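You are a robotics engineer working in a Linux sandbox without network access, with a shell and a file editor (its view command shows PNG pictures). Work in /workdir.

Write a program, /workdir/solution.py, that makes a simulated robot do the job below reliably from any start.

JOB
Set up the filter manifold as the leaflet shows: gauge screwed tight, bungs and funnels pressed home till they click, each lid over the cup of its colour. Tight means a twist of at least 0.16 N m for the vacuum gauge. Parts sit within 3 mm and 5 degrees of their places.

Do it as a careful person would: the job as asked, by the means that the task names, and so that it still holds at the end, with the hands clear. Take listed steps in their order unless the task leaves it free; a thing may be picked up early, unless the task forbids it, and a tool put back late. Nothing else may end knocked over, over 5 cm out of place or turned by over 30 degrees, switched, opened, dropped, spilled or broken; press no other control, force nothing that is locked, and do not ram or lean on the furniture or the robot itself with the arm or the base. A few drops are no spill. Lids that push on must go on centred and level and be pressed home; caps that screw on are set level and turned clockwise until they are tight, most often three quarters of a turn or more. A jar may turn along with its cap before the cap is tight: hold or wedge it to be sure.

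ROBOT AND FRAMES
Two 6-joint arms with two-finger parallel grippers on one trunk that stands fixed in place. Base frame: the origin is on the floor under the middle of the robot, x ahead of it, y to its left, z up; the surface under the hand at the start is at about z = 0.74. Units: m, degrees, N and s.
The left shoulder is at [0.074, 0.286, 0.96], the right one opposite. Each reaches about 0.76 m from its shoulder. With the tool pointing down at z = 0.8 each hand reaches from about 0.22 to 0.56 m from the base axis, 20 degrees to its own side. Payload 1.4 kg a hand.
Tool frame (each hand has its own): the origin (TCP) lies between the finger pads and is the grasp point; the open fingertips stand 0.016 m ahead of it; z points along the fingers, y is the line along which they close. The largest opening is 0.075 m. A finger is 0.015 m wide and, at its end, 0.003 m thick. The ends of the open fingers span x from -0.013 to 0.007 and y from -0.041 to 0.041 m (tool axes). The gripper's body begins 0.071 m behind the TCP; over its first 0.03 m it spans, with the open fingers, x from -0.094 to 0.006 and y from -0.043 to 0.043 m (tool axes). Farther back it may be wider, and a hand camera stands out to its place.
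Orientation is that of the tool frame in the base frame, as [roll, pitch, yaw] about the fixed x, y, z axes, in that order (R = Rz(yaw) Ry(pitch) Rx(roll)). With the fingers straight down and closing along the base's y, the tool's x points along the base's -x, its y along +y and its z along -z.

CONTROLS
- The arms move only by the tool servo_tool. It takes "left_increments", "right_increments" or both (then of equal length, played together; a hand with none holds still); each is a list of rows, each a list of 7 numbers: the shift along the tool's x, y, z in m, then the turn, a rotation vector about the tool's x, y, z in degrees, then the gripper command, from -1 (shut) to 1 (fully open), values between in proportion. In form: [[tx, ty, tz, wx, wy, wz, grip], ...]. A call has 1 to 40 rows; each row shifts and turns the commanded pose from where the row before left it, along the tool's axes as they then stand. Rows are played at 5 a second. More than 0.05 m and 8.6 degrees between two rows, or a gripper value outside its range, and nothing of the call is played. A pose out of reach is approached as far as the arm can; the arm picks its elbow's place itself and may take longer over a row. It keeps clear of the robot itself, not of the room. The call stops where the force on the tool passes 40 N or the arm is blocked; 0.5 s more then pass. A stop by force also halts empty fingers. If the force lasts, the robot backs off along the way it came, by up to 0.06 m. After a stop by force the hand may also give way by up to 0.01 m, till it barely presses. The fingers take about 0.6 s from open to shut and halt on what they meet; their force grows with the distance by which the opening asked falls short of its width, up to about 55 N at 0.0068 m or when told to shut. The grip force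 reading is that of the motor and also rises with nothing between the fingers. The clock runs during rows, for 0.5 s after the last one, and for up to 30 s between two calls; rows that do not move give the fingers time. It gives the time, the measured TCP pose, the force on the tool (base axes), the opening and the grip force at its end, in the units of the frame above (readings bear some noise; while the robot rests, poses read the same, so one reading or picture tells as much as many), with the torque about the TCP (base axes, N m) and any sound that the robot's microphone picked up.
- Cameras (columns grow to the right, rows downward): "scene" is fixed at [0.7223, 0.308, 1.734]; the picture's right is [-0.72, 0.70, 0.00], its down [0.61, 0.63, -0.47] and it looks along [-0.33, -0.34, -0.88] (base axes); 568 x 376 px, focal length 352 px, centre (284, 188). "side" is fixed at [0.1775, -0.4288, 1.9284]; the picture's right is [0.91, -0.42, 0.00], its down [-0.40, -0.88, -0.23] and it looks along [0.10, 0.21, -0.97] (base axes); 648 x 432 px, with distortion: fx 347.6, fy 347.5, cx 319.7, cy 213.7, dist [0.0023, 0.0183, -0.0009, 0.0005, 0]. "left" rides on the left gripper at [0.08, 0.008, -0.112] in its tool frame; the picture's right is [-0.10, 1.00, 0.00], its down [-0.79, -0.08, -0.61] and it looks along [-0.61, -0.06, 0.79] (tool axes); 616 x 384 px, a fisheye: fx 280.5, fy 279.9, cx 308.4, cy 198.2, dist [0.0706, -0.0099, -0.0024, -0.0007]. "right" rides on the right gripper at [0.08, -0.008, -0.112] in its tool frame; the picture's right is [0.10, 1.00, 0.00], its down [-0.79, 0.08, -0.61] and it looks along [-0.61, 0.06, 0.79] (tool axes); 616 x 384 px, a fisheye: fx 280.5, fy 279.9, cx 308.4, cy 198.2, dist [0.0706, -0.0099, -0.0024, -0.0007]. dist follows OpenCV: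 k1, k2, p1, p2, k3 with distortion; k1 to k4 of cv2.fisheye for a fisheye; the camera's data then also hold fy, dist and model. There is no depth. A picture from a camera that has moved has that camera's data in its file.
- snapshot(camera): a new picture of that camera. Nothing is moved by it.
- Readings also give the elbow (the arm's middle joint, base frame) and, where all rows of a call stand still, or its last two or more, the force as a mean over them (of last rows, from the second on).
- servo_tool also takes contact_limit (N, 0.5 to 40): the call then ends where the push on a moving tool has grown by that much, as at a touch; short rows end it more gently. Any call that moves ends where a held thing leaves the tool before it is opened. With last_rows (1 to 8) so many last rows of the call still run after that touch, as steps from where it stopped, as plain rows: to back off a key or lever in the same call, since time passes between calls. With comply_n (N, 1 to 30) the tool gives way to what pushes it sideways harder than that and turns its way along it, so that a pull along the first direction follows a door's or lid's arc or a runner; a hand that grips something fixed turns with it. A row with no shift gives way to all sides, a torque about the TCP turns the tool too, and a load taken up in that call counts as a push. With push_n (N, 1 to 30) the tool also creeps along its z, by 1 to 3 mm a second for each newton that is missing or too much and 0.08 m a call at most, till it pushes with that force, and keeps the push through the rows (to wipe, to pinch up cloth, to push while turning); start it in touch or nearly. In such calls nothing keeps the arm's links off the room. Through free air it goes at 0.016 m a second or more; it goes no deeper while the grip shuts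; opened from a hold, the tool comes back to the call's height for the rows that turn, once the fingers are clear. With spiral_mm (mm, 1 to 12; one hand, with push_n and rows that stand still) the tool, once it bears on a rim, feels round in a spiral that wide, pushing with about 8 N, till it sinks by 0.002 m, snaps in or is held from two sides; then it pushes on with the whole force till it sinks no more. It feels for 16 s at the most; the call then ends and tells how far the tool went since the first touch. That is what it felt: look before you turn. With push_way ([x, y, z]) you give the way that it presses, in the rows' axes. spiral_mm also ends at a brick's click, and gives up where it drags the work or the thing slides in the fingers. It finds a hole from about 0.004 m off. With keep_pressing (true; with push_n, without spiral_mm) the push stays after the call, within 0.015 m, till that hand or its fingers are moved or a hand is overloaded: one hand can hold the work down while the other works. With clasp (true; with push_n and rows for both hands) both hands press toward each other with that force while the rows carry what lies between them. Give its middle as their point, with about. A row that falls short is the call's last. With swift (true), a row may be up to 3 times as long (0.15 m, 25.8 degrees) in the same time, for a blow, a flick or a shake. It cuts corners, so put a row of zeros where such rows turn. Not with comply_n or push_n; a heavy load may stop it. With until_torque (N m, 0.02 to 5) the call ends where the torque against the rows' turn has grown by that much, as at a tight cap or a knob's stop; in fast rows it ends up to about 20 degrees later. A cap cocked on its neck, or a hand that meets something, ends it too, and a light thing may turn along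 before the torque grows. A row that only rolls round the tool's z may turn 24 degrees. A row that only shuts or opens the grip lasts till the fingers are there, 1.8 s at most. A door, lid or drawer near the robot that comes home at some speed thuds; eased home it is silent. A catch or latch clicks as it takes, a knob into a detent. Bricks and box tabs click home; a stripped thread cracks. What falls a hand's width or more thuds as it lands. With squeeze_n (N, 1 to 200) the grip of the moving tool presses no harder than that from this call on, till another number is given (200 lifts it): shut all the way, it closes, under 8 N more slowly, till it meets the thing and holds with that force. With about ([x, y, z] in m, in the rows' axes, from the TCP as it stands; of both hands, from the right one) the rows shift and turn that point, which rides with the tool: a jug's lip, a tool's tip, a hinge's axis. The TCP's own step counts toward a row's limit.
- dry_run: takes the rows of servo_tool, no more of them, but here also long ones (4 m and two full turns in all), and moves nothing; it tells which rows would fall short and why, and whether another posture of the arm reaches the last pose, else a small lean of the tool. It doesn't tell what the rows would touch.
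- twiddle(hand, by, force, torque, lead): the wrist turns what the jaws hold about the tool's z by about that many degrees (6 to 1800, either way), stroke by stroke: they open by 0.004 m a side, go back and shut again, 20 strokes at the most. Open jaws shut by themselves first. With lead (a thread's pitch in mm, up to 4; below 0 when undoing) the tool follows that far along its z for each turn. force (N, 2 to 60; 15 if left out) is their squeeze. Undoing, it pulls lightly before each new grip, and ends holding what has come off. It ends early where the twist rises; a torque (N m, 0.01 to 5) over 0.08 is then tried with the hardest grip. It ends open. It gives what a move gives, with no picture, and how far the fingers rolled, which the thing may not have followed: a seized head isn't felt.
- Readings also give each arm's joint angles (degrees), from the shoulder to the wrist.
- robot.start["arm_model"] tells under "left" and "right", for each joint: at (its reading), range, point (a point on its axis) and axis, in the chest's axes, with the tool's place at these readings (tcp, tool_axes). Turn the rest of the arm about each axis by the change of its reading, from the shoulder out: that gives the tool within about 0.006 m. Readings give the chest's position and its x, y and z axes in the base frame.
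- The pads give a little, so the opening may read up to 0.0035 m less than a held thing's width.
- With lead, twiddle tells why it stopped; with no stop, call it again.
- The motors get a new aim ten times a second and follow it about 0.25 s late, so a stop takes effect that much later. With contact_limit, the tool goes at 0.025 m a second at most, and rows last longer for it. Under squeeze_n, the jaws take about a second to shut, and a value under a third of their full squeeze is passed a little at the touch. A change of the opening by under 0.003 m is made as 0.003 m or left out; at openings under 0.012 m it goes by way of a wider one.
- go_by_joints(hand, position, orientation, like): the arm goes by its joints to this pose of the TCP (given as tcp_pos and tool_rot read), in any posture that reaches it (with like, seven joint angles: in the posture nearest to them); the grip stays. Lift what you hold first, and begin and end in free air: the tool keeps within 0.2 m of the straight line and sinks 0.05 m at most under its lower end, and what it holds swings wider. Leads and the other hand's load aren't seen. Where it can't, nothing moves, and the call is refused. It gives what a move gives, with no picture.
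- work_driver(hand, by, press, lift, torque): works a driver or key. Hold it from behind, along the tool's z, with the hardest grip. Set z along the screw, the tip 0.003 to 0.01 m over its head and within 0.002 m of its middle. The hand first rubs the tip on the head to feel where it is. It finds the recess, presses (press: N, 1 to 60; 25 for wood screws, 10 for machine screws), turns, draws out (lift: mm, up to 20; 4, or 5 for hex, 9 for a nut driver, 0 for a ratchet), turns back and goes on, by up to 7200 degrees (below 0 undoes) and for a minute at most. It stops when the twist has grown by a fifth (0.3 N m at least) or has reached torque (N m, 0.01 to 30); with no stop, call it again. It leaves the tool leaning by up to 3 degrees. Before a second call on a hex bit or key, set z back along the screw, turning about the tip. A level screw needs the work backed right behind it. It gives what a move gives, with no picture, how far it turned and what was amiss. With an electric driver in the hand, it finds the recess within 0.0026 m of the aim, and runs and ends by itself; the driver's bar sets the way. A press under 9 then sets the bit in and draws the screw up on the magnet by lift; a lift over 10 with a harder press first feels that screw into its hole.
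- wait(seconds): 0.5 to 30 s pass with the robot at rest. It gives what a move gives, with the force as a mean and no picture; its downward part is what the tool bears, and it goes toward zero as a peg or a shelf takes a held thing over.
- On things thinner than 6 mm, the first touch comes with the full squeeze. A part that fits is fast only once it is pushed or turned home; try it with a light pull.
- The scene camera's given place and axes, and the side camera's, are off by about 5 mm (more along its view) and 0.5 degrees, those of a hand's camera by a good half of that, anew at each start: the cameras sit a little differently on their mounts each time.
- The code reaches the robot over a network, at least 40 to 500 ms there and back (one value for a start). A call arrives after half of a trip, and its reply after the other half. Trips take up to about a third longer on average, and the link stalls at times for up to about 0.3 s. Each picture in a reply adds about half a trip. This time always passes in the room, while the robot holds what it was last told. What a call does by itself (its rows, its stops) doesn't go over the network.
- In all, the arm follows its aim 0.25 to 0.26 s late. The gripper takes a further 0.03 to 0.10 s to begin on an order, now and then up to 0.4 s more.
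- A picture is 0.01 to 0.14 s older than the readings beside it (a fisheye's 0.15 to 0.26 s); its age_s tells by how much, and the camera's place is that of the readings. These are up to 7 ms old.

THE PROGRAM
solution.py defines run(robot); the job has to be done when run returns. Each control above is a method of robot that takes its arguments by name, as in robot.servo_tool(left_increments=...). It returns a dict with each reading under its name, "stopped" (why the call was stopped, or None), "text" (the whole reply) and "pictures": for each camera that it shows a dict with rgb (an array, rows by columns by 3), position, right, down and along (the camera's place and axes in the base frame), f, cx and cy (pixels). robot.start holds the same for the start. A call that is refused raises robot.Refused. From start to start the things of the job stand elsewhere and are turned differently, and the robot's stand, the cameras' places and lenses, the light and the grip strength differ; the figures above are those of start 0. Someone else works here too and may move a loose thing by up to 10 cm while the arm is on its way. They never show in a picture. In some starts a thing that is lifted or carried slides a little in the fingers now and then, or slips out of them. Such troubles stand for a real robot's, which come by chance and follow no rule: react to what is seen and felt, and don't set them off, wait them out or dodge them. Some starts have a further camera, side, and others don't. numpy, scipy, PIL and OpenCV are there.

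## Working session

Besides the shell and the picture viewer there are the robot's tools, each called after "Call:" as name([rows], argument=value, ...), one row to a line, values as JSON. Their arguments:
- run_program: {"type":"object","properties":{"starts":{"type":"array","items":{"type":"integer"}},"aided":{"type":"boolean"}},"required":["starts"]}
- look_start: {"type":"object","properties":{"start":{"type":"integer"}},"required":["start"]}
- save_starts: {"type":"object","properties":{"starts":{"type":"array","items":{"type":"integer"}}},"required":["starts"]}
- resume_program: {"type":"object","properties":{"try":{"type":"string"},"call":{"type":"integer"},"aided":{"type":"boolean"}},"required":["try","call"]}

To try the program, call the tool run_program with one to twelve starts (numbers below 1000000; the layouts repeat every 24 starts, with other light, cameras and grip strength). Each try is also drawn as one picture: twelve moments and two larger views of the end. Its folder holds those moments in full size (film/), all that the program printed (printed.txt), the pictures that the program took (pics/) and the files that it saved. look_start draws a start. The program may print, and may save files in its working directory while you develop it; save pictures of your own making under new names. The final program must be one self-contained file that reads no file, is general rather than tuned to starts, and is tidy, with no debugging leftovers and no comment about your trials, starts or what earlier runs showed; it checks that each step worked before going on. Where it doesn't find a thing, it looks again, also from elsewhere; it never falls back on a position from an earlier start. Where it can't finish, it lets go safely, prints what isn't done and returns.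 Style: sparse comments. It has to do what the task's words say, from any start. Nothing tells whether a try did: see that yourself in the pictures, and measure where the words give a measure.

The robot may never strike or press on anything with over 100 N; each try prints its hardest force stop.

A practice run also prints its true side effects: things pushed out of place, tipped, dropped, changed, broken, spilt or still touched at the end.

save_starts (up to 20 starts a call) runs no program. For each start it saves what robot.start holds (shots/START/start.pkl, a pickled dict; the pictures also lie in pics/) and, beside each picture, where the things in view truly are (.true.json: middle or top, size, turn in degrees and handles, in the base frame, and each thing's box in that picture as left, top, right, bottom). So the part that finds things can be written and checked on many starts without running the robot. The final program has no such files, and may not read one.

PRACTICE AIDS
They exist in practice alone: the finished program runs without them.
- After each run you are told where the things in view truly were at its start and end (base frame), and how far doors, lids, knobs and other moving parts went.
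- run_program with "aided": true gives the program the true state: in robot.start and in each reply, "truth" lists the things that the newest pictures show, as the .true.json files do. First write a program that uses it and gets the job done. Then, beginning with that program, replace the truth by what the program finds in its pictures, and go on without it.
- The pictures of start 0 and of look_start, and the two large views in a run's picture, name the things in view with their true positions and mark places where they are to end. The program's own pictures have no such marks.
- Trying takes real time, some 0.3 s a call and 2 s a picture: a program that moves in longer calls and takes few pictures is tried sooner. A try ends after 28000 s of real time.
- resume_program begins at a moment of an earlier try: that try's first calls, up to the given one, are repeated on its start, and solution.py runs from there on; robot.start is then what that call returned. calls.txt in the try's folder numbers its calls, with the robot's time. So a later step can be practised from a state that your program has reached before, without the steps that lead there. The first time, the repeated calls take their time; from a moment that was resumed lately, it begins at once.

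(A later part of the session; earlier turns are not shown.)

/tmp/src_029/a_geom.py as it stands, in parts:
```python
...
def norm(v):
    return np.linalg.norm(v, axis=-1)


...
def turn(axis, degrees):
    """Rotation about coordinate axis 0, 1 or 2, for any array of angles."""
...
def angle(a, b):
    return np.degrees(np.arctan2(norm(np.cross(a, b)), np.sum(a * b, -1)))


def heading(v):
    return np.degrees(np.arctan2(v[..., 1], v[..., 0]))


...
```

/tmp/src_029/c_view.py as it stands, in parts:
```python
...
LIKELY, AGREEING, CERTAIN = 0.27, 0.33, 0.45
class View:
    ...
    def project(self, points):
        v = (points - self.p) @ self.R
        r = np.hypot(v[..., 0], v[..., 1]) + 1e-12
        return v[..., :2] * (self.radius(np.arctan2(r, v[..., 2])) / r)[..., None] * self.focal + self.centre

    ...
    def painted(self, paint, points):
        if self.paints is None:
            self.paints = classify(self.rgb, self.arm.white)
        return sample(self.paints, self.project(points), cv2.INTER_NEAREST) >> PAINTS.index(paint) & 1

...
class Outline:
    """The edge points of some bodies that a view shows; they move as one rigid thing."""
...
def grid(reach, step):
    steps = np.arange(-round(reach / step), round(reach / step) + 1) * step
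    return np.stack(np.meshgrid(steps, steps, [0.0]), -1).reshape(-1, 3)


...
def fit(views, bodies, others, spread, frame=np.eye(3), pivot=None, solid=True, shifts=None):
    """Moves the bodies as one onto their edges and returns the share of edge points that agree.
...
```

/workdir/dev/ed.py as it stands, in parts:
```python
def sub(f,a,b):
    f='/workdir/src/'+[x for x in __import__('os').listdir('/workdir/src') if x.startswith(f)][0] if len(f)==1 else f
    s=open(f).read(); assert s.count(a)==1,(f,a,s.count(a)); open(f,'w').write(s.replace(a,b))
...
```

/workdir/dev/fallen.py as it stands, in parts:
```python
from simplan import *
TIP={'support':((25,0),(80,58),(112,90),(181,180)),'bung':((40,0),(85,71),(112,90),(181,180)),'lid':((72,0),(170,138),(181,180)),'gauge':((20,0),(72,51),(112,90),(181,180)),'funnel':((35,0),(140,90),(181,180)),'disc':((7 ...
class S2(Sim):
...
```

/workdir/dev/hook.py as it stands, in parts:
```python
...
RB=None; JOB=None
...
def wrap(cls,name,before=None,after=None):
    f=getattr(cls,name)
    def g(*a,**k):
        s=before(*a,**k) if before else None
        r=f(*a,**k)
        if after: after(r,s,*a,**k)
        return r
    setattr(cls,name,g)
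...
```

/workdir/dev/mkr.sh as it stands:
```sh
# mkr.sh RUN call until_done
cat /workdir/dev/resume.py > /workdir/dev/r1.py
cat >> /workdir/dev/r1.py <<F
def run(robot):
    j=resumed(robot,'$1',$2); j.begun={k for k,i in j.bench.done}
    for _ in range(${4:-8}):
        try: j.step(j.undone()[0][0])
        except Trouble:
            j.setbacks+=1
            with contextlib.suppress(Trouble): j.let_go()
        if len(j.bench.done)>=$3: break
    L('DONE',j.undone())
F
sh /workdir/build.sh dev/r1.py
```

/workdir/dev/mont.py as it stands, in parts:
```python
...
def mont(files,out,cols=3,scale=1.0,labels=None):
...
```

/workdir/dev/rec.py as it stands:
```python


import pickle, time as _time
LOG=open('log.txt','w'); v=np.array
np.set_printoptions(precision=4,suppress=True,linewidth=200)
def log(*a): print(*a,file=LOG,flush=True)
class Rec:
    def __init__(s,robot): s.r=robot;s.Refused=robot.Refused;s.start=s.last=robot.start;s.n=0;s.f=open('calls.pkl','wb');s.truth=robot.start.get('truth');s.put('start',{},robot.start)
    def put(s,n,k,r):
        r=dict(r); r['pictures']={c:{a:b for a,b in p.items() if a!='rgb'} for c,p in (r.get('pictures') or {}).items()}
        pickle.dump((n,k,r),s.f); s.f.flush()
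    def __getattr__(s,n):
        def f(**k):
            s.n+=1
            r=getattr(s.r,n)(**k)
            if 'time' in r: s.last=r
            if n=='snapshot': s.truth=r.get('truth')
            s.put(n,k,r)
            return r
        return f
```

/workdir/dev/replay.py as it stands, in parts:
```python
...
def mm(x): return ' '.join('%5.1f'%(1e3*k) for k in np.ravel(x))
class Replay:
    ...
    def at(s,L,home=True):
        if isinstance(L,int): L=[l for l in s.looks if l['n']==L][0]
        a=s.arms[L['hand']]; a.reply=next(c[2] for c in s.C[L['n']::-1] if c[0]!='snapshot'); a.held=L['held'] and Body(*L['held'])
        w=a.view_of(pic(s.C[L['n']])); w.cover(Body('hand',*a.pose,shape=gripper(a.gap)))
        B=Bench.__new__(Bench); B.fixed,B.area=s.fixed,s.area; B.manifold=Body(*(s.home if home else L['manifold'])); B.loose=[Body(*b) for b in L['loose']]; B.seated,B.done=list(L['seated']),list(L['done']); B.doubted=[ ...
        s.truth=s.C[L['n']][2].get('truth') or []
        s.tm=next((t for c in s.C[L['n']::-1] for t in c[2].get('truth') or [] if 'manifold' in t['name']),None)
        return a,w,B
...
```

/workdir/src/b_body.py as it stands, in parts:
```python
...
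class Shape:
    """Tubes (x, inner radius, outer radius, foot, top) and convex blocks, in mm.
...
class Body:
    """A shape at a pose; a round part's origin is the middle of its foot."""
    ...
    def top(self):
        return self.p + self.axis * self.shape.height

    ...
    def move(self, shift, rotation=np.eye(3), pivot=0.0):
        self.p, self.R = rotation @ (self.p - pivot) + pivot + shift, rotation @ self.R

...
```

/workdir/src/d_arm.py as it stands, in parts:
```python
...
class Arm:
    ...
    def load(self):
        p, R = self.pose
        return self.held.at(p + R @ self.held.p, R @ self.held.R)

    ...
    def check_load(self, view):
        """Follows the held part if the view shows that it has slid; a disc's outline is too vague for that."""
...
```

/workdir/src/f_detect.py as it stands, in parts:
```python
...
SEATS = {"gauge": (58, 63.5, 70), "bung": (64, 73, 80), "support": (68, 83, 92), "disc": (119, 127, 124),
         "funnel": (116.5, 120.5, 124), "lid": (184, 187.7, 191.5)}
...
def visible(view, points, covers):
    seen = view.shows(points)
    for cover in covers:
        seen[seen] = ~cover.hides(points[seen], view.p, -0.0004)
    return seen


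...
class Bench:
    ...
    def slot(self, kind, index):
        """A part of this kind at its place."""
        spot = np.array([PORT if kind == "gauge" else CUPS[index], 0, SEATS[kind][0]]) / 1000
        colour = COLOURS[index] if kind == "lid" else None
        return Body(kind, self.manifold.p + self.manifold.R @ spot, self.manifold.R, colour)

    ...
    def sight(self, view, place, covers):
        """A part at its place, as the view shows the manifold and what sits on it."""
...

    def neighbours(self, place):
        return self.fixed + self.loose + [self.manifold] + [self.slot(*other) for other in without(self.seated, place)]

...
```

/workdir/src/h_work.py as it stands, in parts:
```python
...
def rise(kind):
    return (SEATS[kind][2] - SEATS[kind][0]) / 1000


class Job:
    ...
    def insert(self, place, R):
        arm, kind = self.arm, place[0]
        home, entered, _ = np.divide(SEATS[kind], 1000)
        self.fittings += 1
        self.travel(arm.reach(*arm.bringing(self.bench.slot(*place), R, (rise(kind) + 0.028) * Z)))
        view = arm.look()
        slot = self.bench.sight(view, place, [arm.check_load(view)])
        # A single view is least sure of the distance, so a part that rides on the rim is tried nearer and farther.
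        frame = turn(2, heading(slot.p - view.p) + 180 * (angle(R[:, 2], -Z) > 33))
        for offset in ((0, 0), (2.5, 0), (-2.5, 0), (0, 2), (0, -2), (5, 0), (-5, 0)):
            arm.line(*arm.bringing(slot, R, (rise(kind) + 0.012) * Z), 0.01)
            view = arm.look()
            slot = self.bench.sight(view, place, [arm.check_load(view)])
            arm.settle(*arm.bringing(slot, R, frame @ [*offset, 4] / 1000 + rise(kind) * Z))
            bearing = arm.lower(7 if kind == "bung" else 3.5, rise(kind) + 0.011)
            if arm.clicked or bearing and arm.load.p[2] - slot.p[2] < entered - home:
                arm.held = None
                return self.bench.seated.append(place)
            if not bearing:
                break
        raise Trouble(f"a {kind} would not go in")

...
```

View /workdir/view/b.png

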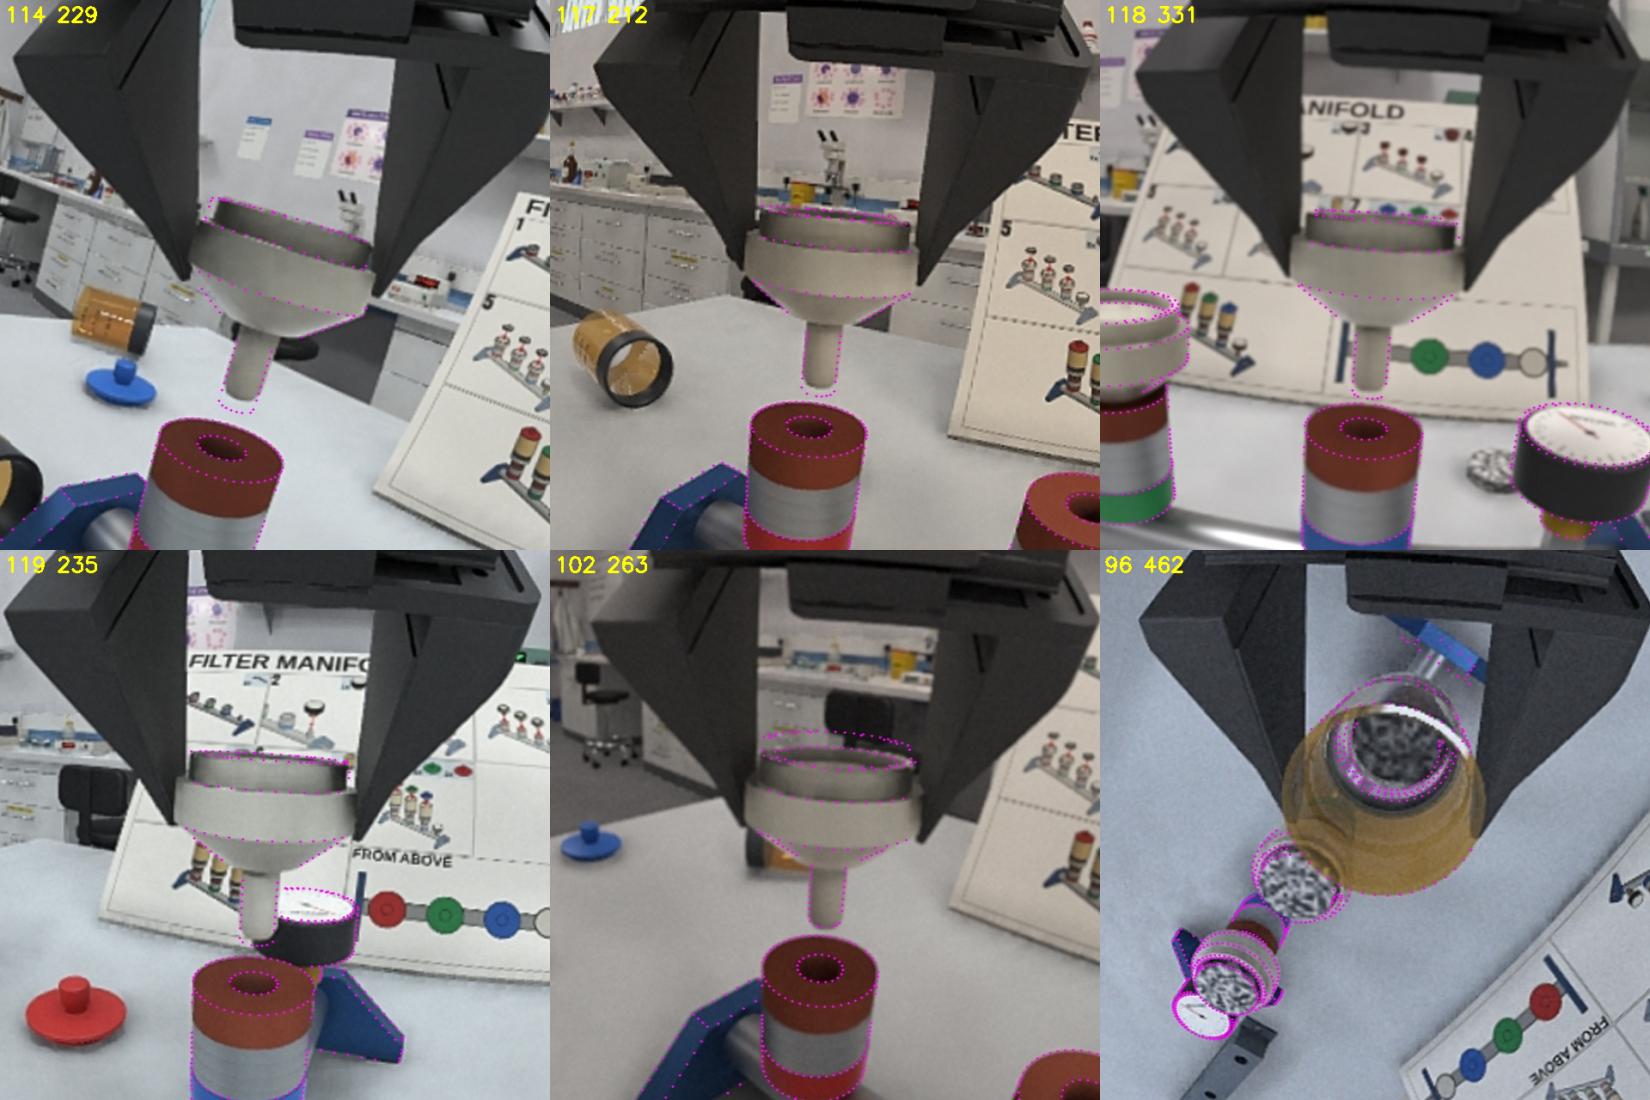

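```bash
cd /workdir/dev; export OMP_NUM_THREADS=1 OPENBLAS_NUM_THREADS=1; cat > td.py <<'E'
from replay import *
SOL=Shape(tubes=[(0,0,28.5,0,75)])
for run in sys.argv[1:]:
  R=Replay(run); G={}
  for L in R.looks:
    if L['by']=='insert' and L['task'][3][0]=='funnel': G.setdefault(L['task'][0],[]).append(L)
  for t,Ls in G.items():
    p,F=Ls[0]['pose']; lean=np.degrees(np.arctan2(-F[2,0],-F[2,2]))
    if len(Ls)<2 or not -62<lean<-20: continue
    pl=Ls[0]['task'][3]; row=[]
    # where the held funnel (as believed) ended when it had gone in
    n=Ls[-1]['n']+1
    while 'push_n' not in R.C[n][1]: n+=1
    while 'push_n' in R.C[n+1][1]: n+=1
    a,w,B=R.at(Ls[-1],home=False); a.reply=R.C[n][2]; end=a.load.p
    for L in Ls[:2]:
      for solid in (0,1):
        a,w,B=R.at(L,home=False); load=a.load; prior=B.slot(*pl)
        s=B.sight(w,pl,[Body('x',load.p,load.R,shape=SOL) if solid else load]); row.append(((s.p-end)@turn(2,heading(F[:,2])))[:2])
    print(run[9:],len(Ls)-1,'%.0f'%lean,'prior',mm(((prior.p-end)@turn(2,heading(F[:,2])))[:2]),'| hollow',mm(row[0]),mm(row[2]),'| solid',mm(row[1]),mm(row[3]),flush=True)
E
(python td.py $(cd ../runs; ls -d 034* 031_start9*) > /tmp/f1 2>&1 & python td.py $(cd ../runs; ls -d 033* 031_start10*) > /tmp/f2 2>&1; wait); cat /tmp/f1 /tmp/f2
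```

```text
96 7 -54 prior  -8.7   2.3 | hollow  -8.5   0.4  -4.8  -1.0 | solid  -8.3   0.8  -9.1   1.0
96 1 -53 prior  -0.4  -0.6 | hollow  -0.6  -0.9  -1.3  -1.0 | solid  -0.5  -0.3  -0.8  -0.5
97 1 -60 prior  -1.9  -1.8 | hollow  -3.4  -1.0  -1.8   0.1 | solid  -3.6  -1.1  -1.4  -0.4
98 7 -46 prior   8.4   9.7 | hollow   8.0  10.9   3.6   5.0 | solid   6.1   8.9   4.9   9.1
98 1 -47 prior  -0.6  -0.1 | hollow  -1.4   1.9  -2.2   1.0 | solid  -1.6   0.3  -4.2  -1.8
99 1 -54 prior  -6.5  -6.6 | hollow  -3.5   0.1  -2.5   0.6 | solid  -3.5  -0.1  -2.3   0.0
99 1 -41 prior  -0.9   2.8 | hollow  -1.3   1.3  -1.3   1.5 | solid  -1.9   1.4  -1.8   1.4
120 1 -54 prior  -0.8  -1.0 | hollow  -1.7   0.1  -2.8  -0.4 | solid  -0.0   0.4   0.8  -0.1
120 1 -53 prior  -0.4   0.2 | hollow  -0.6  -0.8  -2.1  -0.7 | solid  -0.0  -0.9  -1.7  -0.9
121 1 -59 prior  -4.6  -5.8 | hollow  -3.0  -0.2  -1.9   0.5 | solid  -3.1  -0.5  -1.5   0.0
122 7 -47 prior  -1.1   7.1 | hollow  -0.4   7.6  -2.1   4.8 | solid  -5.9   7.3  -5.0   5.5
122 1 -47 prior  -2.2  -0.1 | hollow  -1.8   0.3  -1.6  -0.1 | solid  -2.0  -0.7  -1.8  -1.2
122 1 -59 prior  -0.2   0.1 | hollow  -2.0  -0.6  -1.1  -1.1 | solid  -1.5  -0.6  -1.2  -0.7
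123 1 -54 prior  -0.5  -0.5 | hollow  -0.5  -1.3  -2.1  -1.6 | solid  -0.4  -0.8  -2.1  -1.6
123 1 -42 prior  -3.2   1.0 | hollow  -2.6   1.3  -2.4   1.3 | solid  -2.6   0.7  -2.5   0.9
124 1 -60 prior  -1.7  -0.2 | hollow  -1.5  -0.4  -1.7   0.0 | solid  -1.4  -0.6   0.5  -0.7
125 1 -42 prior  -1.7   0.3 | hollow  -1.0  -1.8  -1.0  -0.1 | solid  -1.1  -1.4  -1.0  -0.3
126 7 -41 prior  -4.7  10.7 | hollow  -2.5   9.9  -3.4   8.9 | solid  -3.7   8.3  -4.1   8.9
126 1 -47 prior  -0.4   1.2 | hollow  -1.1   0.1  -2.0   0.6 | solid  -1.3   0.6  -1.9   0.8
126 4 -55 prior  -1.7  -0.6 | hollow  -3.9   1.5   3.2   1.8 | solid   0.8  -0.4   0.6   1.2
127 1 -54 prior   1.6   0.5 | hollow  -0.3   0.2  -1.3   0.2 | solid  -0.3   0.2  -1.5   0.2
128 1 -41 prior  -3.5   3.0 | hollow  -3.6   2.5  -1.5   1.9 | solid  -3.6   2.7  -1.5   2.3
128 1 -42 prior  -3.2   2.4 | hollow  -2.8  -0.1  -2.8  -0.1 | solid  -2.9  -0.8  -3.1  -0.9
131 1 -60 prior  -3.6   1.2 | hollow  -3.6   0.5  -2.7   0.4 | solid  -1.3  -0.4  -1.4   0.3
101 2 -42 prior  -1.0  -1.4 | hollow  -1.4  -1.3   0.6  -0.2 | solid  -1.3  -1.5  -1.0  -1.5
102 2 -41 prior  -0.2  -1.1 | hollow   1.3  -1.9  -0.1   0.6 | solid  -1.4   0.1  -1.3   0.0
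102 2 -47 prior   0.7 -12.9 | hollow   1.8   1.0   1.9  -0.6 | solid  -0.7   1.2  -1.5   0.4
104 3 -41 prior  -6.4   3.4 | hollow  -7.0   3.1  -7.6   2.7 | solid  -6.6   2.8  -7.2   2.5
104 1 -41 prior  -3.2   1.9 | hollow  -2.3  -0.4  -2.5   0.3 | solid  -2.7  -0.5  -2.8  -0.4
106 1 -40 prior  -5.0  -1.2 | hollow  -3.0   0.8  -2.7   1.5 | solid  -3.7   0.7  -2.9   1.3
107 1 -40 prior  -5.2   0.5 | hollow  -2.5   2.0  -2.4  -0.4 | solid   1.4  -1.4  -3.1   1.0
108 2 -42 prior  -1.6  -0.3 | hollow   0.5   0.9  -0.7   0.5 | solid   0.8   0.4   0.2   0.8
Traceback (most recent call last):
  File "/workdir/dev/td.py", line 19, in <module>
    s=B.sight(w,pl,[Body('x',load.p,load.R,shape=SOL) if solid else load]); row.append(((s.p-end)@turn(2,heading(F[:,2])))[:2])
  File "/workdir/src/f_detect.py", line 282, in sight
    raise Trouble("the manifold is not where it was")
lib.Trouble: the manifold is not where it was
```

```bash
cd /workdir/dev; export OMP_NUM_THREADS=1 OPENBLAS_NUM_THREADS=1; sed -n '1,68p' ../src/b_body.py; python - <<'E'
import re
s=open('td.py').read()
s=s.replace("        s=B.sight(w,pl,[Body('x',load.p,load.R,shape=SOL) if solid else load]); row","""        cov=[Body('x',load.p,load.R,shape=SOL) if solid else load]; N=len(Outline(w,[b for b in B.assembly if b.kind!='disc'],cov+B.loose).points)
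        try: s=B.sight(w,pl,cov)
        except Trouble: s=prior
        Q.append('%d/%.2f'%(N,s.quality)); row""").replace("row=[]","row=[]; Q=[]").replace(",flush=True",",*Q[1::2],flush=True")
open('td.py','w').write(s)
E
(python td.py 031_start98 034_start122 034_start126 033_start109 033_start11{0,1,2} > /tmp/f1 2>&1 & python td.py 033_start11{3,4,5,6,7,8,9} > /tmp/f2 2>&1; wait); cat /tmp/f1 /tmp/f2
```

```text
# ---------------------------------------------------------------- shapes

class Shape:
    """Tubes (x, inner radius, outer radius, foot, top) and convex blocks, in mm.

    Rings (x, radius, z), walls (x, then radius and z at each end) and lines are the edges that a picture shows.
    Paints (name, x, radius, z) are rings of one colour; the name None stands for the part's own colour.
    """

    def __init__(self, tubes=(), rings=(), walls=(), blocks=(), lines=(), paints=()):
        self.tubes = np.reshape(tubes, (-1, 5)) / 1000
        self.rings = np.reshape(rings, (-1, 3)) / 1000
        self.walls = np.reshape(walls, (-1, 5)) / 1000
        hulls = [ConvexHull(np.array(block) / 1000) for block in blocks]
        self.blocks = [np.unique(hull.equations.round(6), axis=0) for hull in hulls]
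        points, tangents = [np.zeros((0, 3))], [np.zeros((0, 3))]
        for a, b in np.reshape(lines, (-1, 2, 3)) / 1000:
            shares = np.linspace(0.12, 0.88, int(np.clip(norm(b - a) / 0.006, 4, 12)))[:, None]
            points.append(a + shares * (b - a))
            tangents.append(np.tile(unit(b - a), (len(shares), 1)))
        for x, r, z in self.rings:
            spokes = turn(2, np.arange(0, 360, 7.5 if r > 0.012 else 18))
            points.append([x, 0, z] + r * spokes[..., 0])
            tangents.append(spokes[..., 1])
        self.points, self.tangents = np.concatenate(points), np.concatenate(tangents)
        spokes = turn(2, np.arange(0, 360, 15))[..., 0]
        self.paints = {name: np.concatenate([[x, 0, z] + r * spokes for n, x, r, z in paints if n == name]) / 1000
                       for name, *_ in paints}
        self.corners = np.concatenate([[x, 0, z] + r * spokes for x, _, r, *ends in self.tubes for z in ends]
                                      + [hull.points[hull.vertices] for hull in hulls])
        self.height = self.corners[:, 2].max()
        self.middle = (self.corners.min(0) + self.corners.max(0)) / 2
        self.size = norm(self.corners - self.middle).max()


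def creases(*blocks):
    lines = []
    for hull in map(ConvexHull, blocks):
        lines += [hull.points[np.delete(hull.simplices[i], k)] for i, near in enumerate(hull.neighbors)
                  for k, j in enumerate(near) if i < j and hull.equations[i, :3] @ hull.equations[j, :3] < 0.99]
    return lines


def box(xs, ys, zs):
    return [(x, y, z) for x in xs for y in ys for z in zs]


def prism(xs, half_profile):
    return [(x, s * y, z) for x in xs for y, z in half_profile for s in (-1, 1)]


COLOURS = ("red", "green", "blue")
CUPS, PORT = (-130.5, -40.5, 49.5), 124.5
PLATES = [prism(xs, [(55, 1), (55, 11.5), (18, 48)]) for xs in ((-181.5, -169.5), (148.5, 160.5))]
PIPES = [prism((-170, 149), [(5.5, 19), (13, 26.5), (13, 37.5), (5.5, 45)]), box((160, 181.5), (-5, 5), (27, 37))]
RACK = [box((-101, 101), (-16, 16), (2, 31)), box((-115, 115), (-18, 18), (0, 3))]
SHAPES = {
    "manifold": Shape(
        tubes=[(x, *tube) for x in CUPS for tube in ((15.7, 19, 46, 80), (0, 19, 46, 60))]
        + [(PORT, 0, 3.7, 40, 70), (PORT, 0, 8, 36, 58)],
        rings=[(x, r, z) for x in CUPS for r, z in ((19.1, 46.2), (19.1, 60), (19, 80), (15.7, 80))],
        walls=[(x, 19, foot, 19, top) for x in CUPS for foot, top in ((46, 60), (60, 80))],
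        blocks=PLATES + PIPES, lines=creases(*PLATES),
        paints=[(colour, x, r, z) for colour, x in zip(COLOURS, CUPS) for r, z in ((19, 53), (10, 60))]),
    "rack": Shape(
        blocks=RACK, lines=creases(RACK[0]), rings=[(x, 6.5, 31) for x in (-85, 0, 85)],
98 7 -46 prior   8.4   9.7 | hollow   8.0  10.9   3.6   5.0 | solid   6.1   8.9   4.9   9.1 208/0.68 248/0.75
98 1 -47 prior  -0.6  -0.1 | hollow  -1.4   1.9  -2.2   1.0 | solid  -1.6   0.3  -4.2  -1.8 225/0.75 308/0.64
122 7 -47 prior  -1.1   7.1 | hollow  -0.4   7.6  -2.1   4.8 | solid  -5.9   7.3  -5.0   5.5 183/0.66 247/0.61
122 1 -47 prior  -2.2  -0.1 | hollow  -1.8   0.3  -1.6  -0.1 | solid  -2.0  -0.7  -1.8  -1.2 204/0.81 264/0.78
122 1 -59 prior  -0.2   0.1 | hollow  -2.0  -0.6  -1.1  -1.1 | solid  -1.5  -0.6  -1.2  -0.7 289/0.78 335/0.69
126 7 -41 prior  -4.7  10.7 | hollow  -2.5   9.9  -3.4   8.9 | solid  -3.7   8.3  -4.1   8.9 165/0.64 191/0.61
126 1 -47 prior  -0.4   1.2 | hollow  -1.1   0.1  -2.0   0.6 | solid  -1.3   0.6  -1.9   0.8 371/0.75 318/0.75
126 4 -55 prior  -1.7  -0.6 | hollow  -3.9   1.5   3.2   1.8 | solid   0.8  -0.4   0.6   1.2 161/0.67 142/0.55
109 1 -47 prior  -4.7  -1.9 | hollow  -3.8  -0.1  -2.4  -0.8 | solid  -4.7  -1.9  -4.7  -1.9 2/0.00 0/0.00
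109 1 -42 prior  -3.7  -0.5 | hollow  -0.5   1.1  -0.8   0.2 | solid  -0.8   0.5  -1.1   0.3 260/0.71 243/0.70
111 7 -47 prior  -7.8   3.2 | hollow  -5.0   2.3   0.6   0.1 | solid  -5.2   1.5  -3.5   0.9 303/0.78 280/0.68
111 1 -59 prior  -3.7   0.9 | hollow  -2.6  -1.0  -2.6  -0.8 | solid  -2.5  -0.6  -2.6  -1.2 442/0.75 467/0.76
112 1 -54 prior  -1.6   2.4 | hollow  -3.2   0.9  -1.4   1.3 | solid  -1.3   1.3  -0.3   1.1 309/0.83 291/0.86
113 1 -59 prior  -4.3  -0.0 | hollow  -3.7   0.3  -2.8   0.1 | solid  -2.6   0.9  -2.6   0.7 437/0.77 451/0.77
114 1 -42 prior  -3.1   1.6 | hollow  -2.3   0.3  -2.5  -0.5 | solid  -2.4   1.4  -2.9   0.9 321/0.78 435/0.79
114 1 -47 prior  -0.3  -0.6 | hollow  -0.6   1.5  -2.4   1.2 | solid  -0.3   1.8  -3.6   0.8 171/0.70 141/0.81
115 1 -42 prior  -1.9  -0.6 | hollow  -2.8   1.0  -1.1   0.6 | solid  -1.8   0.6  -0.4   2.5 313/0.59 268/0.56
115 1 -49 prior  -1.1   1.6 | hollow  -2.5   1.6  -1.9   1.6 | solid  -2.1   1.2  -1.6   1.3 340/0.77 335/0.74
117 2 -60 prior   2.3  -2.0 | hollow   1.6  -2.0   0.4  -1.4 | solid   1.7  -2.0  -0.1  -0.9 494/0.79 491/0.78
117 1 -41 prior  -0.7   0.4 | hollow  -1.2   1.2  -2.8  -0.7 | solid  -1.6   0.8  -2.8   0.0 348/0.79 290/0.77
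118 7 -47 prior -10.4   3.3 | hollow  -9.7   2.3  -4.9   1.5 | solid  -6.0   0.8  -8.6   1.8 325/0.55 301/0.66
118 3 -47 prior  -3.2   2.1 | hollow  -0.6  -0.2   3.7  -0.5 | solid  -0.6   1.3  -1.3   1.0 294/0.60 303/0.75
119 1 -40 prior  -0.1   1.4 | hollow  -1.0   0.9  -2.4   0.8 | solid  -0.2   1.5  -1.7   1.4 607/0.87 642/0.86
119 1 -47 prior  -0.8  -1.0 | hollow  -1.7  -0.1  -2.3  -0.6 | solid  -2.0  -0.5  -1.9  -0.8 271/0.87 284/0.83
```

```bash
cd /workdir/dev; export OMP_NUM_THREADS=1 OPENBLAS_NUM_THREADS=1; cat > z.py <<'E'
from replay import *
ims=[];labs=[]
for spec in sys.argv[1:]:
    run,ns=spec.split(':'); R=Replay(run)
    for n in map(int,ns.split(',')):
        a,w,B=R.at(n,home=False); load=a.check_load(w); pl=[l for l in R.looks if l['n']==n][0]['task'][3]
        c=w.project(load.p[None])[0]; s=4.2; size=410; M=np.array([[s,0,size/2-s*c[0]],[0,s,size/2-s*c[1]]])
        im=cv2.warpAffine(w.rgb,M,(size,size),flags=cv2.INTER_CUBIC)[...,::-1].copy(); im=cv2.LUT(im,np.uint8(255*(np.arange(256)/255)**.6))
        d=B.slot('disc',pl[1]); pr=B.slot(*pl); sl=B.sight(w,pl,[load]); d.move(sl.p-pr.p)
        for b,o,col in ((load,[],(0,255,0)),(d,[],(255,0,255))):
            for p in Outline(w,[b],o).pixels: cv2.circle(im,tuple(((M@[*p,1])*16).round().astype(int).tolist()),16,col,-1,cv2.LINE_AA,4)
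        ims.append(im[::-1,::-1].copy()); labs.append('%s %d'%(run[9:],n))
mont(ims,'../view/a.png',4,1,labs)
E
python z.py 034_start122:425,435 034_start126:502,508 031_start98:429 031_start96:462 033_start111:540 033_start118:524
```

```text
(no output)
```

View /workdir/view/a.png

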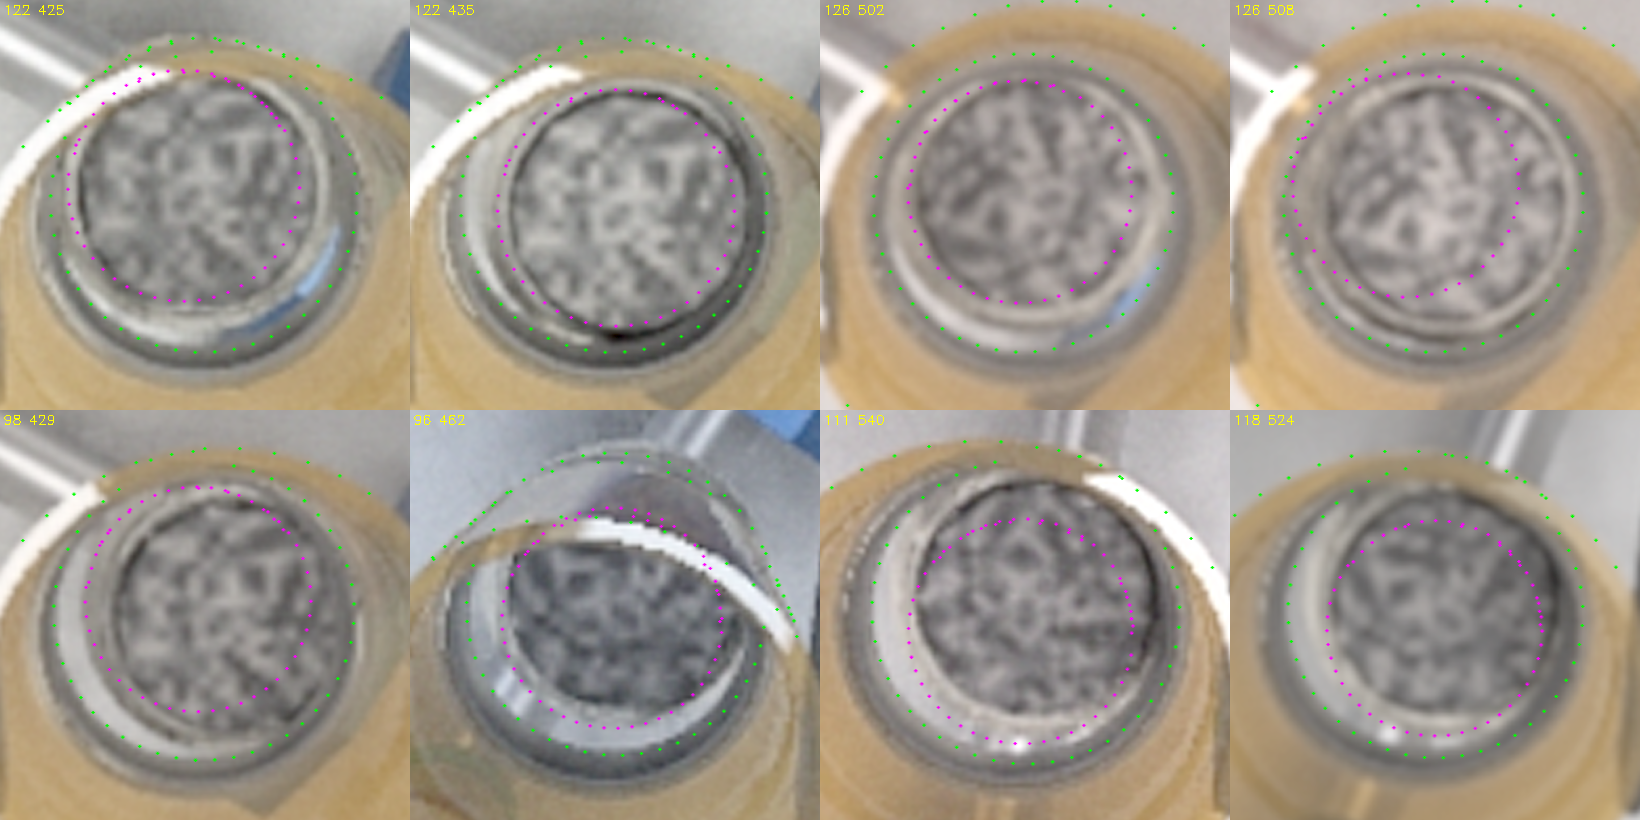

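```bash
cd /workdir/dev; export OMP_NUM_THREADS=1 OPENBLAS_NUM_THREADS=1; cat > z2.py <<'E'
from replay import *
import os
D=[]
if not os.path.exists('/tmp/td.pkl'):
  for d in sorted(glob.glob('../runs/03[134]*')):
    run=d[8:]; R=Replay(run); G={}
    for L in R.looks:
      if L['by']=='insert' and L['task'][3][0]=='funnel': G.setdefault(L['task'][0],[]).append(L)
    for t,Ls in G.items():
      p,F=Ls[0]['pose']; lean=np.degrees(np.arctan2(-F[2,0],-F[2,2]))
      if len(Ls)<2 or not -62<lean<-20: continue
      for L in Ls[1:3]:
        pl=L['task'][3]; a,w,B=R.at(L,home=False); load=a.check_load(w); d=B.slot('disc',pl[1]); pr=B.slot(*pl); sl=B.sight(w,pl,[load]); d.move(sl.p-pr.p)
        w.painted('speckled',d.p[None]); w.arm=None; D.append(('%s %d x%d'%(run[9:],L['n'],len(Ls)-1),w,load,d))
  pickle.dump(D,open('/tmp/td.pkl','wb'))
D=pickle.load(open('/tmp/td.pkl','rb'))
ims=[];labs=[]
for lab,w,load,d in D:
    face=grid(0.025,0.001); face=face[norm(face)<.025]; ins=norm(face)<.02
    vis=visible(w,d.top+face[ins],[load]).mean()
    if vis<.6: continue
    e=d.at(d.p); q=fit([w],[e],[load],[3,3,.3,0,0,0],shifts=grid(.007,.001))
    S=grid(.008,.0005); sc=np.array([w.painted('speckled',d.top+face+s)@np.where(ins,1/ins.sum(),-1/(~ins).sum()) for s in S]); f=d.at(d.p+S[sc.argmax()])
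    c=w.project(d.top[None])[0]; s=2.7; size=235; M=np.array([[s,0,size/2-s*c[0]],[0,s,size/2-s*c[1]]])
    im=cv2.warpAffine(w.rgb,M,(size,size),flags=cv2.INTER_CUBIC)[...,::-1].copy(); im=cv2.LUT(im,np.uint8(255*(np.arange(256)/255)**.6))
    for b,col in ((e,(0,255,0)),(f,(255,0,255))):
        for p in w.project(b.top+.02*turn(2,np.arange(0,360,12))[...,0]): cv2.circle(im,tuple(((M@[*p,1])*16).round().astype(int).tolist()),16,col,-1,cv2.LINE_AA,4)
    ims.append(im[::-1,::-1].copy()); labs.append(lab+' v%.1f q%.1f'%(vis,q))
print(len(D),len(ims))
mont(ims[:35],'../view/a.png',7,1,labs[:35])
E
python z2.py
```

```text
62 53
```

View /workdir/view/a.png

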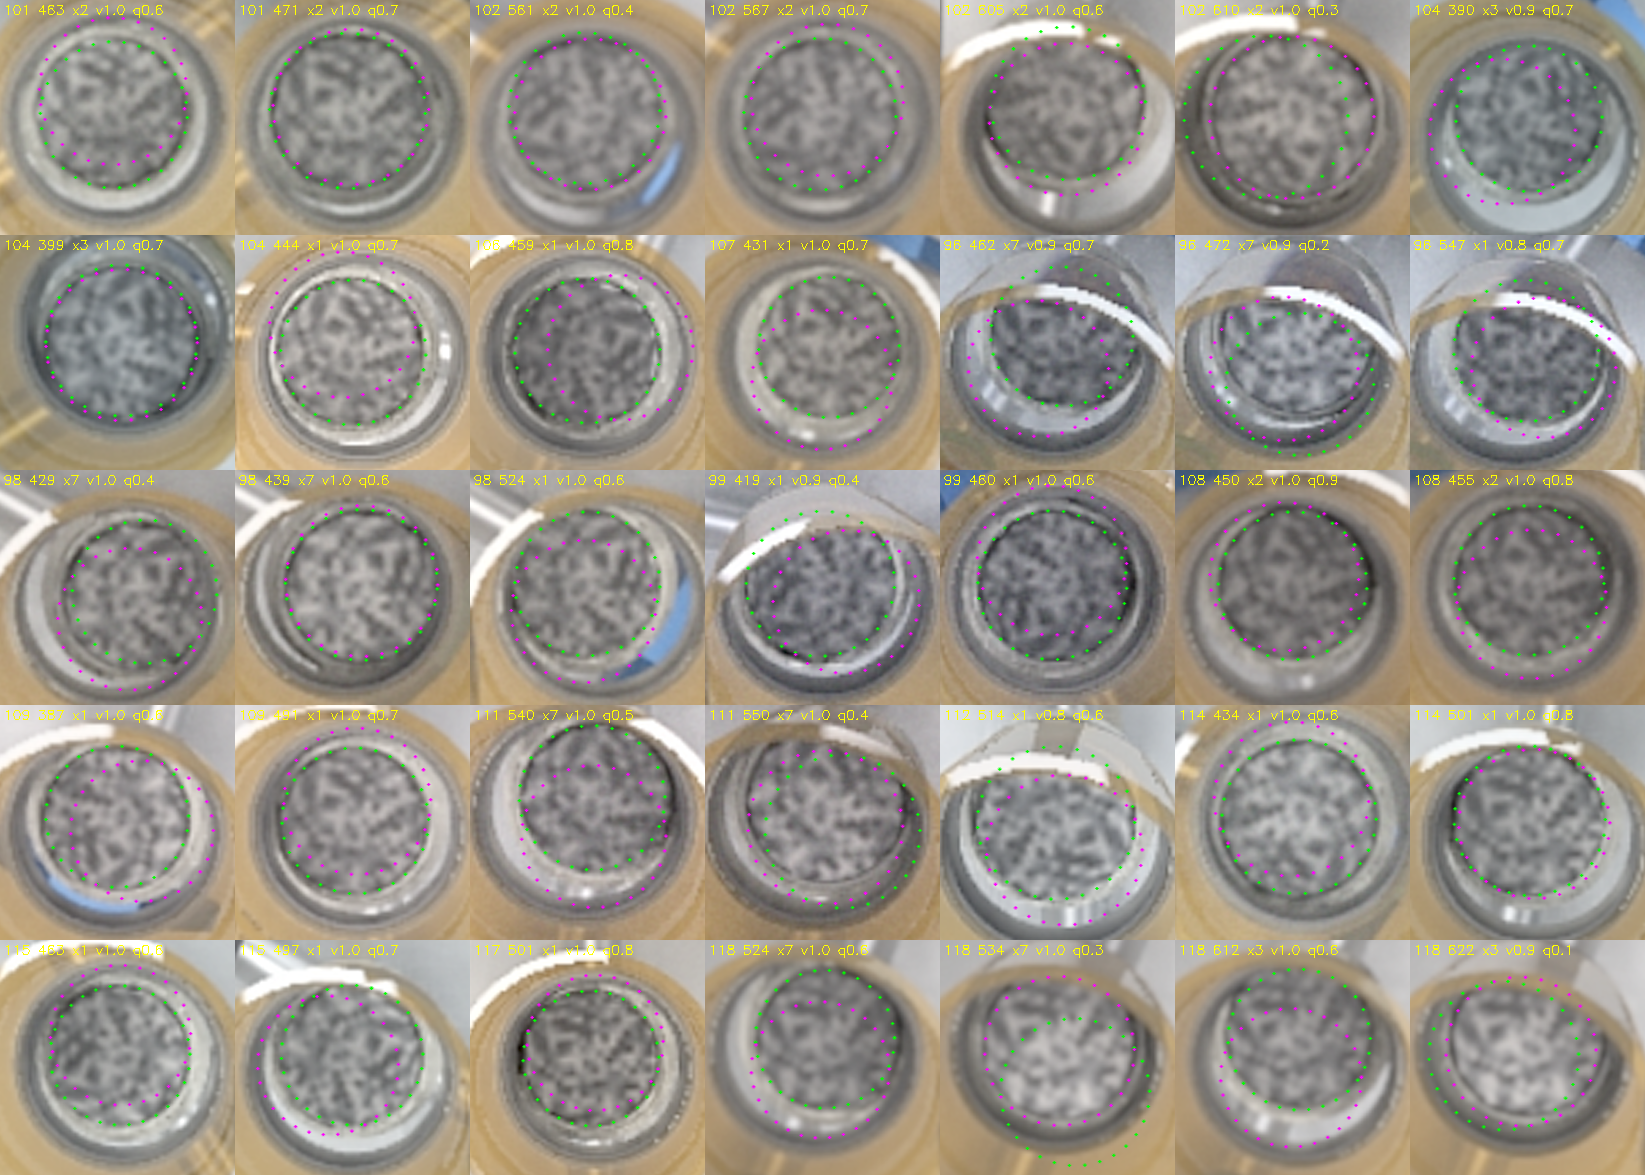

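```bash
cd /workdir/dev; cat > /tmp/e.py <<'E'
import sys; sys.path.insert(0,'/workdir/dev')
from ed import *
sub('f','''    def neighbours(self, place):''','''    def aim(self, view, place, load):
        """Where a held part has to go; looking down a funnel, the disc is what shows best."""
        slot = self.sight(view, place, [load])
        if load.kind == "funnel" and angle(view.p - slot.p, Z) < 25:
            lift = (SEATS["disc"][0] - SEATS["funnel"][0]) / 1000 * Z
            disc = Body("disc", slot.p + lift, slot.R)
            if fit([view], [disc], [load], [3, 3, 0.3, 0, 0, 0], shifts=grid(0.007, 0.001)) > CERTAIN:
                slot.p = disc.p - lift
        return slot

    def neighbours(self, place):''')
s=open('/workdir/src/h_work.py').read()
s=s.replace('self.bench.sight(view, place, [arm.check_load(view)])','self.bench.aim(view, place, arm.check_load(view))')
s=s.replace('((0, 0), (2.5, 0), (-2.5, 0), (0, 2), (0, -2), (5, 0), (-5, 0))','((0, 0), (2.5, 0), (-2.5, 0), (5, 0), (0, 2), (0, -2), (-5, 0))')
s=s.replace('rise(kind) + 0.011)','rise(kind) + 0.014)')
open('/workdir/src/h_work.py','w').write(s)
E
python /tmp/e.py; cat >> hook.py <<'E'
wrap(Bench,'sight',None,lambda r,s,*a:setattr(RB,'sp',r.p.copy()))
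wrap(Bench,'aim',None,lambda r,s,*a:norm(r.p-RB.sp)>0 and L('  disc aim',mm(r.p-RB.sp)))
E
sed -i "s/(112,90),(181,180)),'bung'/(103,90),(140,116),(181,180)),'bung'/" fallen.py
export OMP_NUM_THREADS=1 OPENBLAS_NUM_THREADS=1; (timeout 250 python fallen.py 1 5 support:116 | cut -c1-200 > /tmp/f1 & timeout 250 python fallen.py 2 5 support:116 | cut -c1-200 > /tmp/f2; wait); cat /tmp/f1 /tmp/f2; sh mkr.sh 034_start130 217 7 14
```

```text
OK   support:116 11 [ 377. -269.] 66 4s sup:r30>38_58=1.5
OK   support:116 6 [ 482. -625.] 302 5s sup:r24>50_58=1.3
OK   support:116 20 [ 440. -529.] 105 3s sup:r38>20_58=0.4
OK   support:116 21 [355.  25.] 85 0s sup:l50>66=1.8
OK   support:116 11 [672. 215.] 354 4s sup:l45>20_58=1.0
OK   support:116 20 [504.   6.] 67 1s sup:l51>66=3.2
OK   support:116 21 [ 306. -261.] 128 1s sup:r50>66=1.8
OK   support:116 22 [519. 221.] 331 3s sup:l26>32_58=0.5
OK   support:116 9 [ 287. -556.] 265 4s sup:r32>26_58=0.5
OK   support:116 10 [539. 114.] 63 4s sup:r45>20_58=1.9
undefined: []
attrs? ['suppress']
unused: []
long: []
```

Call:
resume_program(try="034_start130", call=217)

```text
start 130: the program ran to its end; ended at 568 s after 96 calls; force stops 0; side effects: none; picture: runs/035_start130/film.png
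truly, at the start (base frame, m): vacuum manifold middle [0.433, -0.127, 0.78], turned -92.0 degrees; filter support middle [0.273, -0.207, 0.768], turned 132.0 degrees; porous disc middle [0.291, -0.102, 0.745], turned 124.0 degrees; red funnel lid middle [0.309, -0.024, 0.754], turned 95.0 degrees; filter support middle [0.563, -0.279, 0.768], turned 143.0 degrees; porous disc middle [0.588, -0.421, 0.745], turned 164.0 degrees; green funnel lid middle [0.237, 0.071, 0.754], turned -119.0 degrees; filter support middle [0.307, -0.55, 0.768], turned 13.0 degrees; porous disc middle [0.267, -0.401, 0.745], turned -138.0 degrees; blue funnel lid middle [0.627, 0.054, 0.754], turned 94.0 degrees; rubber bung middle [0.323, 0.116, 0.754], turned 132.0 degrees; filter funnel middle [0.225, 0.321, 0.768], turned -179.0 degrees; rubber bung middle [0.271, 0.24, 0.754], turned 36.0 degrees; filter funnel middle [0.491, 0.16, 0.768], turned -4.0 degrees; rubber bung middle [0.404, 0.242, 0.754], turned 48.0 degrees; filter funnel middle [0.587, 0.275, 0.768], turned -147.0 degrees
truly, at the end (base frame, m): vacuum manifold middle [0.433, -0.127, 0.78], turned -92.0 degrees; filter support middle [0.435, -0.086, 0.836], turned 95.0 degrees; porous disc middle [0.291, -0.102, 0.745], turned 124.0 degrees; red funnel lid middle [0.309, -0.024, 0.754], turned 95.0 degrees; filter support middle [0.438, 0.004, 0.836], turned -5.0 degrees; porous disc middle [0.588, -0.421, 0.745], turned 164.0 degrees; green funnel lid middle [0.237, 0.071, 0.754], turned -119.0 degrees; filter support middle [0.431, -0.176, 0.836], turned 86.0 degrees; porous disc middle [0.267, -0.401, 0.745], turned -138.0 degrees; blue funnel lid middle [0.627, 0.054, 0.754], turned 94.0 degrees; rubber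 bung middle [0.434, -0.086, 0.818], turned 96.0 degrees; filter funnel middle [0.225, 0.321, 0.768], turned -179.0 degrees; rubber bung middle [0.438, 0.004, 0.818], turned 0.0 degrees; filter funnel middle [0.491, 0.16, 0.768], turned -4.0 degrees; rubber bung middle [0.431, -0.176, 0.818], turned 11.0 degrees; filter funnel middle [0.587, 0.275, 0.768], turned -147.0 degrees
```

```bash
cd /workdir && sh build.sh && wc -l solution.py src/*.py && cat build.sh && ls runs | tail -20
```

```text
undefined: []
attrs? ['suppress']
unused: []
long: []
  2149 solution.py
   127 src/a_geom.py
   206 src/b_body.py
   232 src/c_view.py
   256 src/d_arm.py
   143 src/e_calib.py
   331 src/f_detect.py
   306 src/g_plan.py
   443 src/h_work.py
  4193 total
cd /workdir; cat src/*.py dev/rec.py dev/hook.py $1 > solution.py; python dev/names.py solution.py
033_start113
033_start114
033_start115
033_start116
033_start117
033_start118
033_start119
034_start120
034_start121
034_start122
034_start123
034_start124
034_start125
034_start126
034_start127
034_start128
034_start129
034_start130
034_start131
035_start130
```

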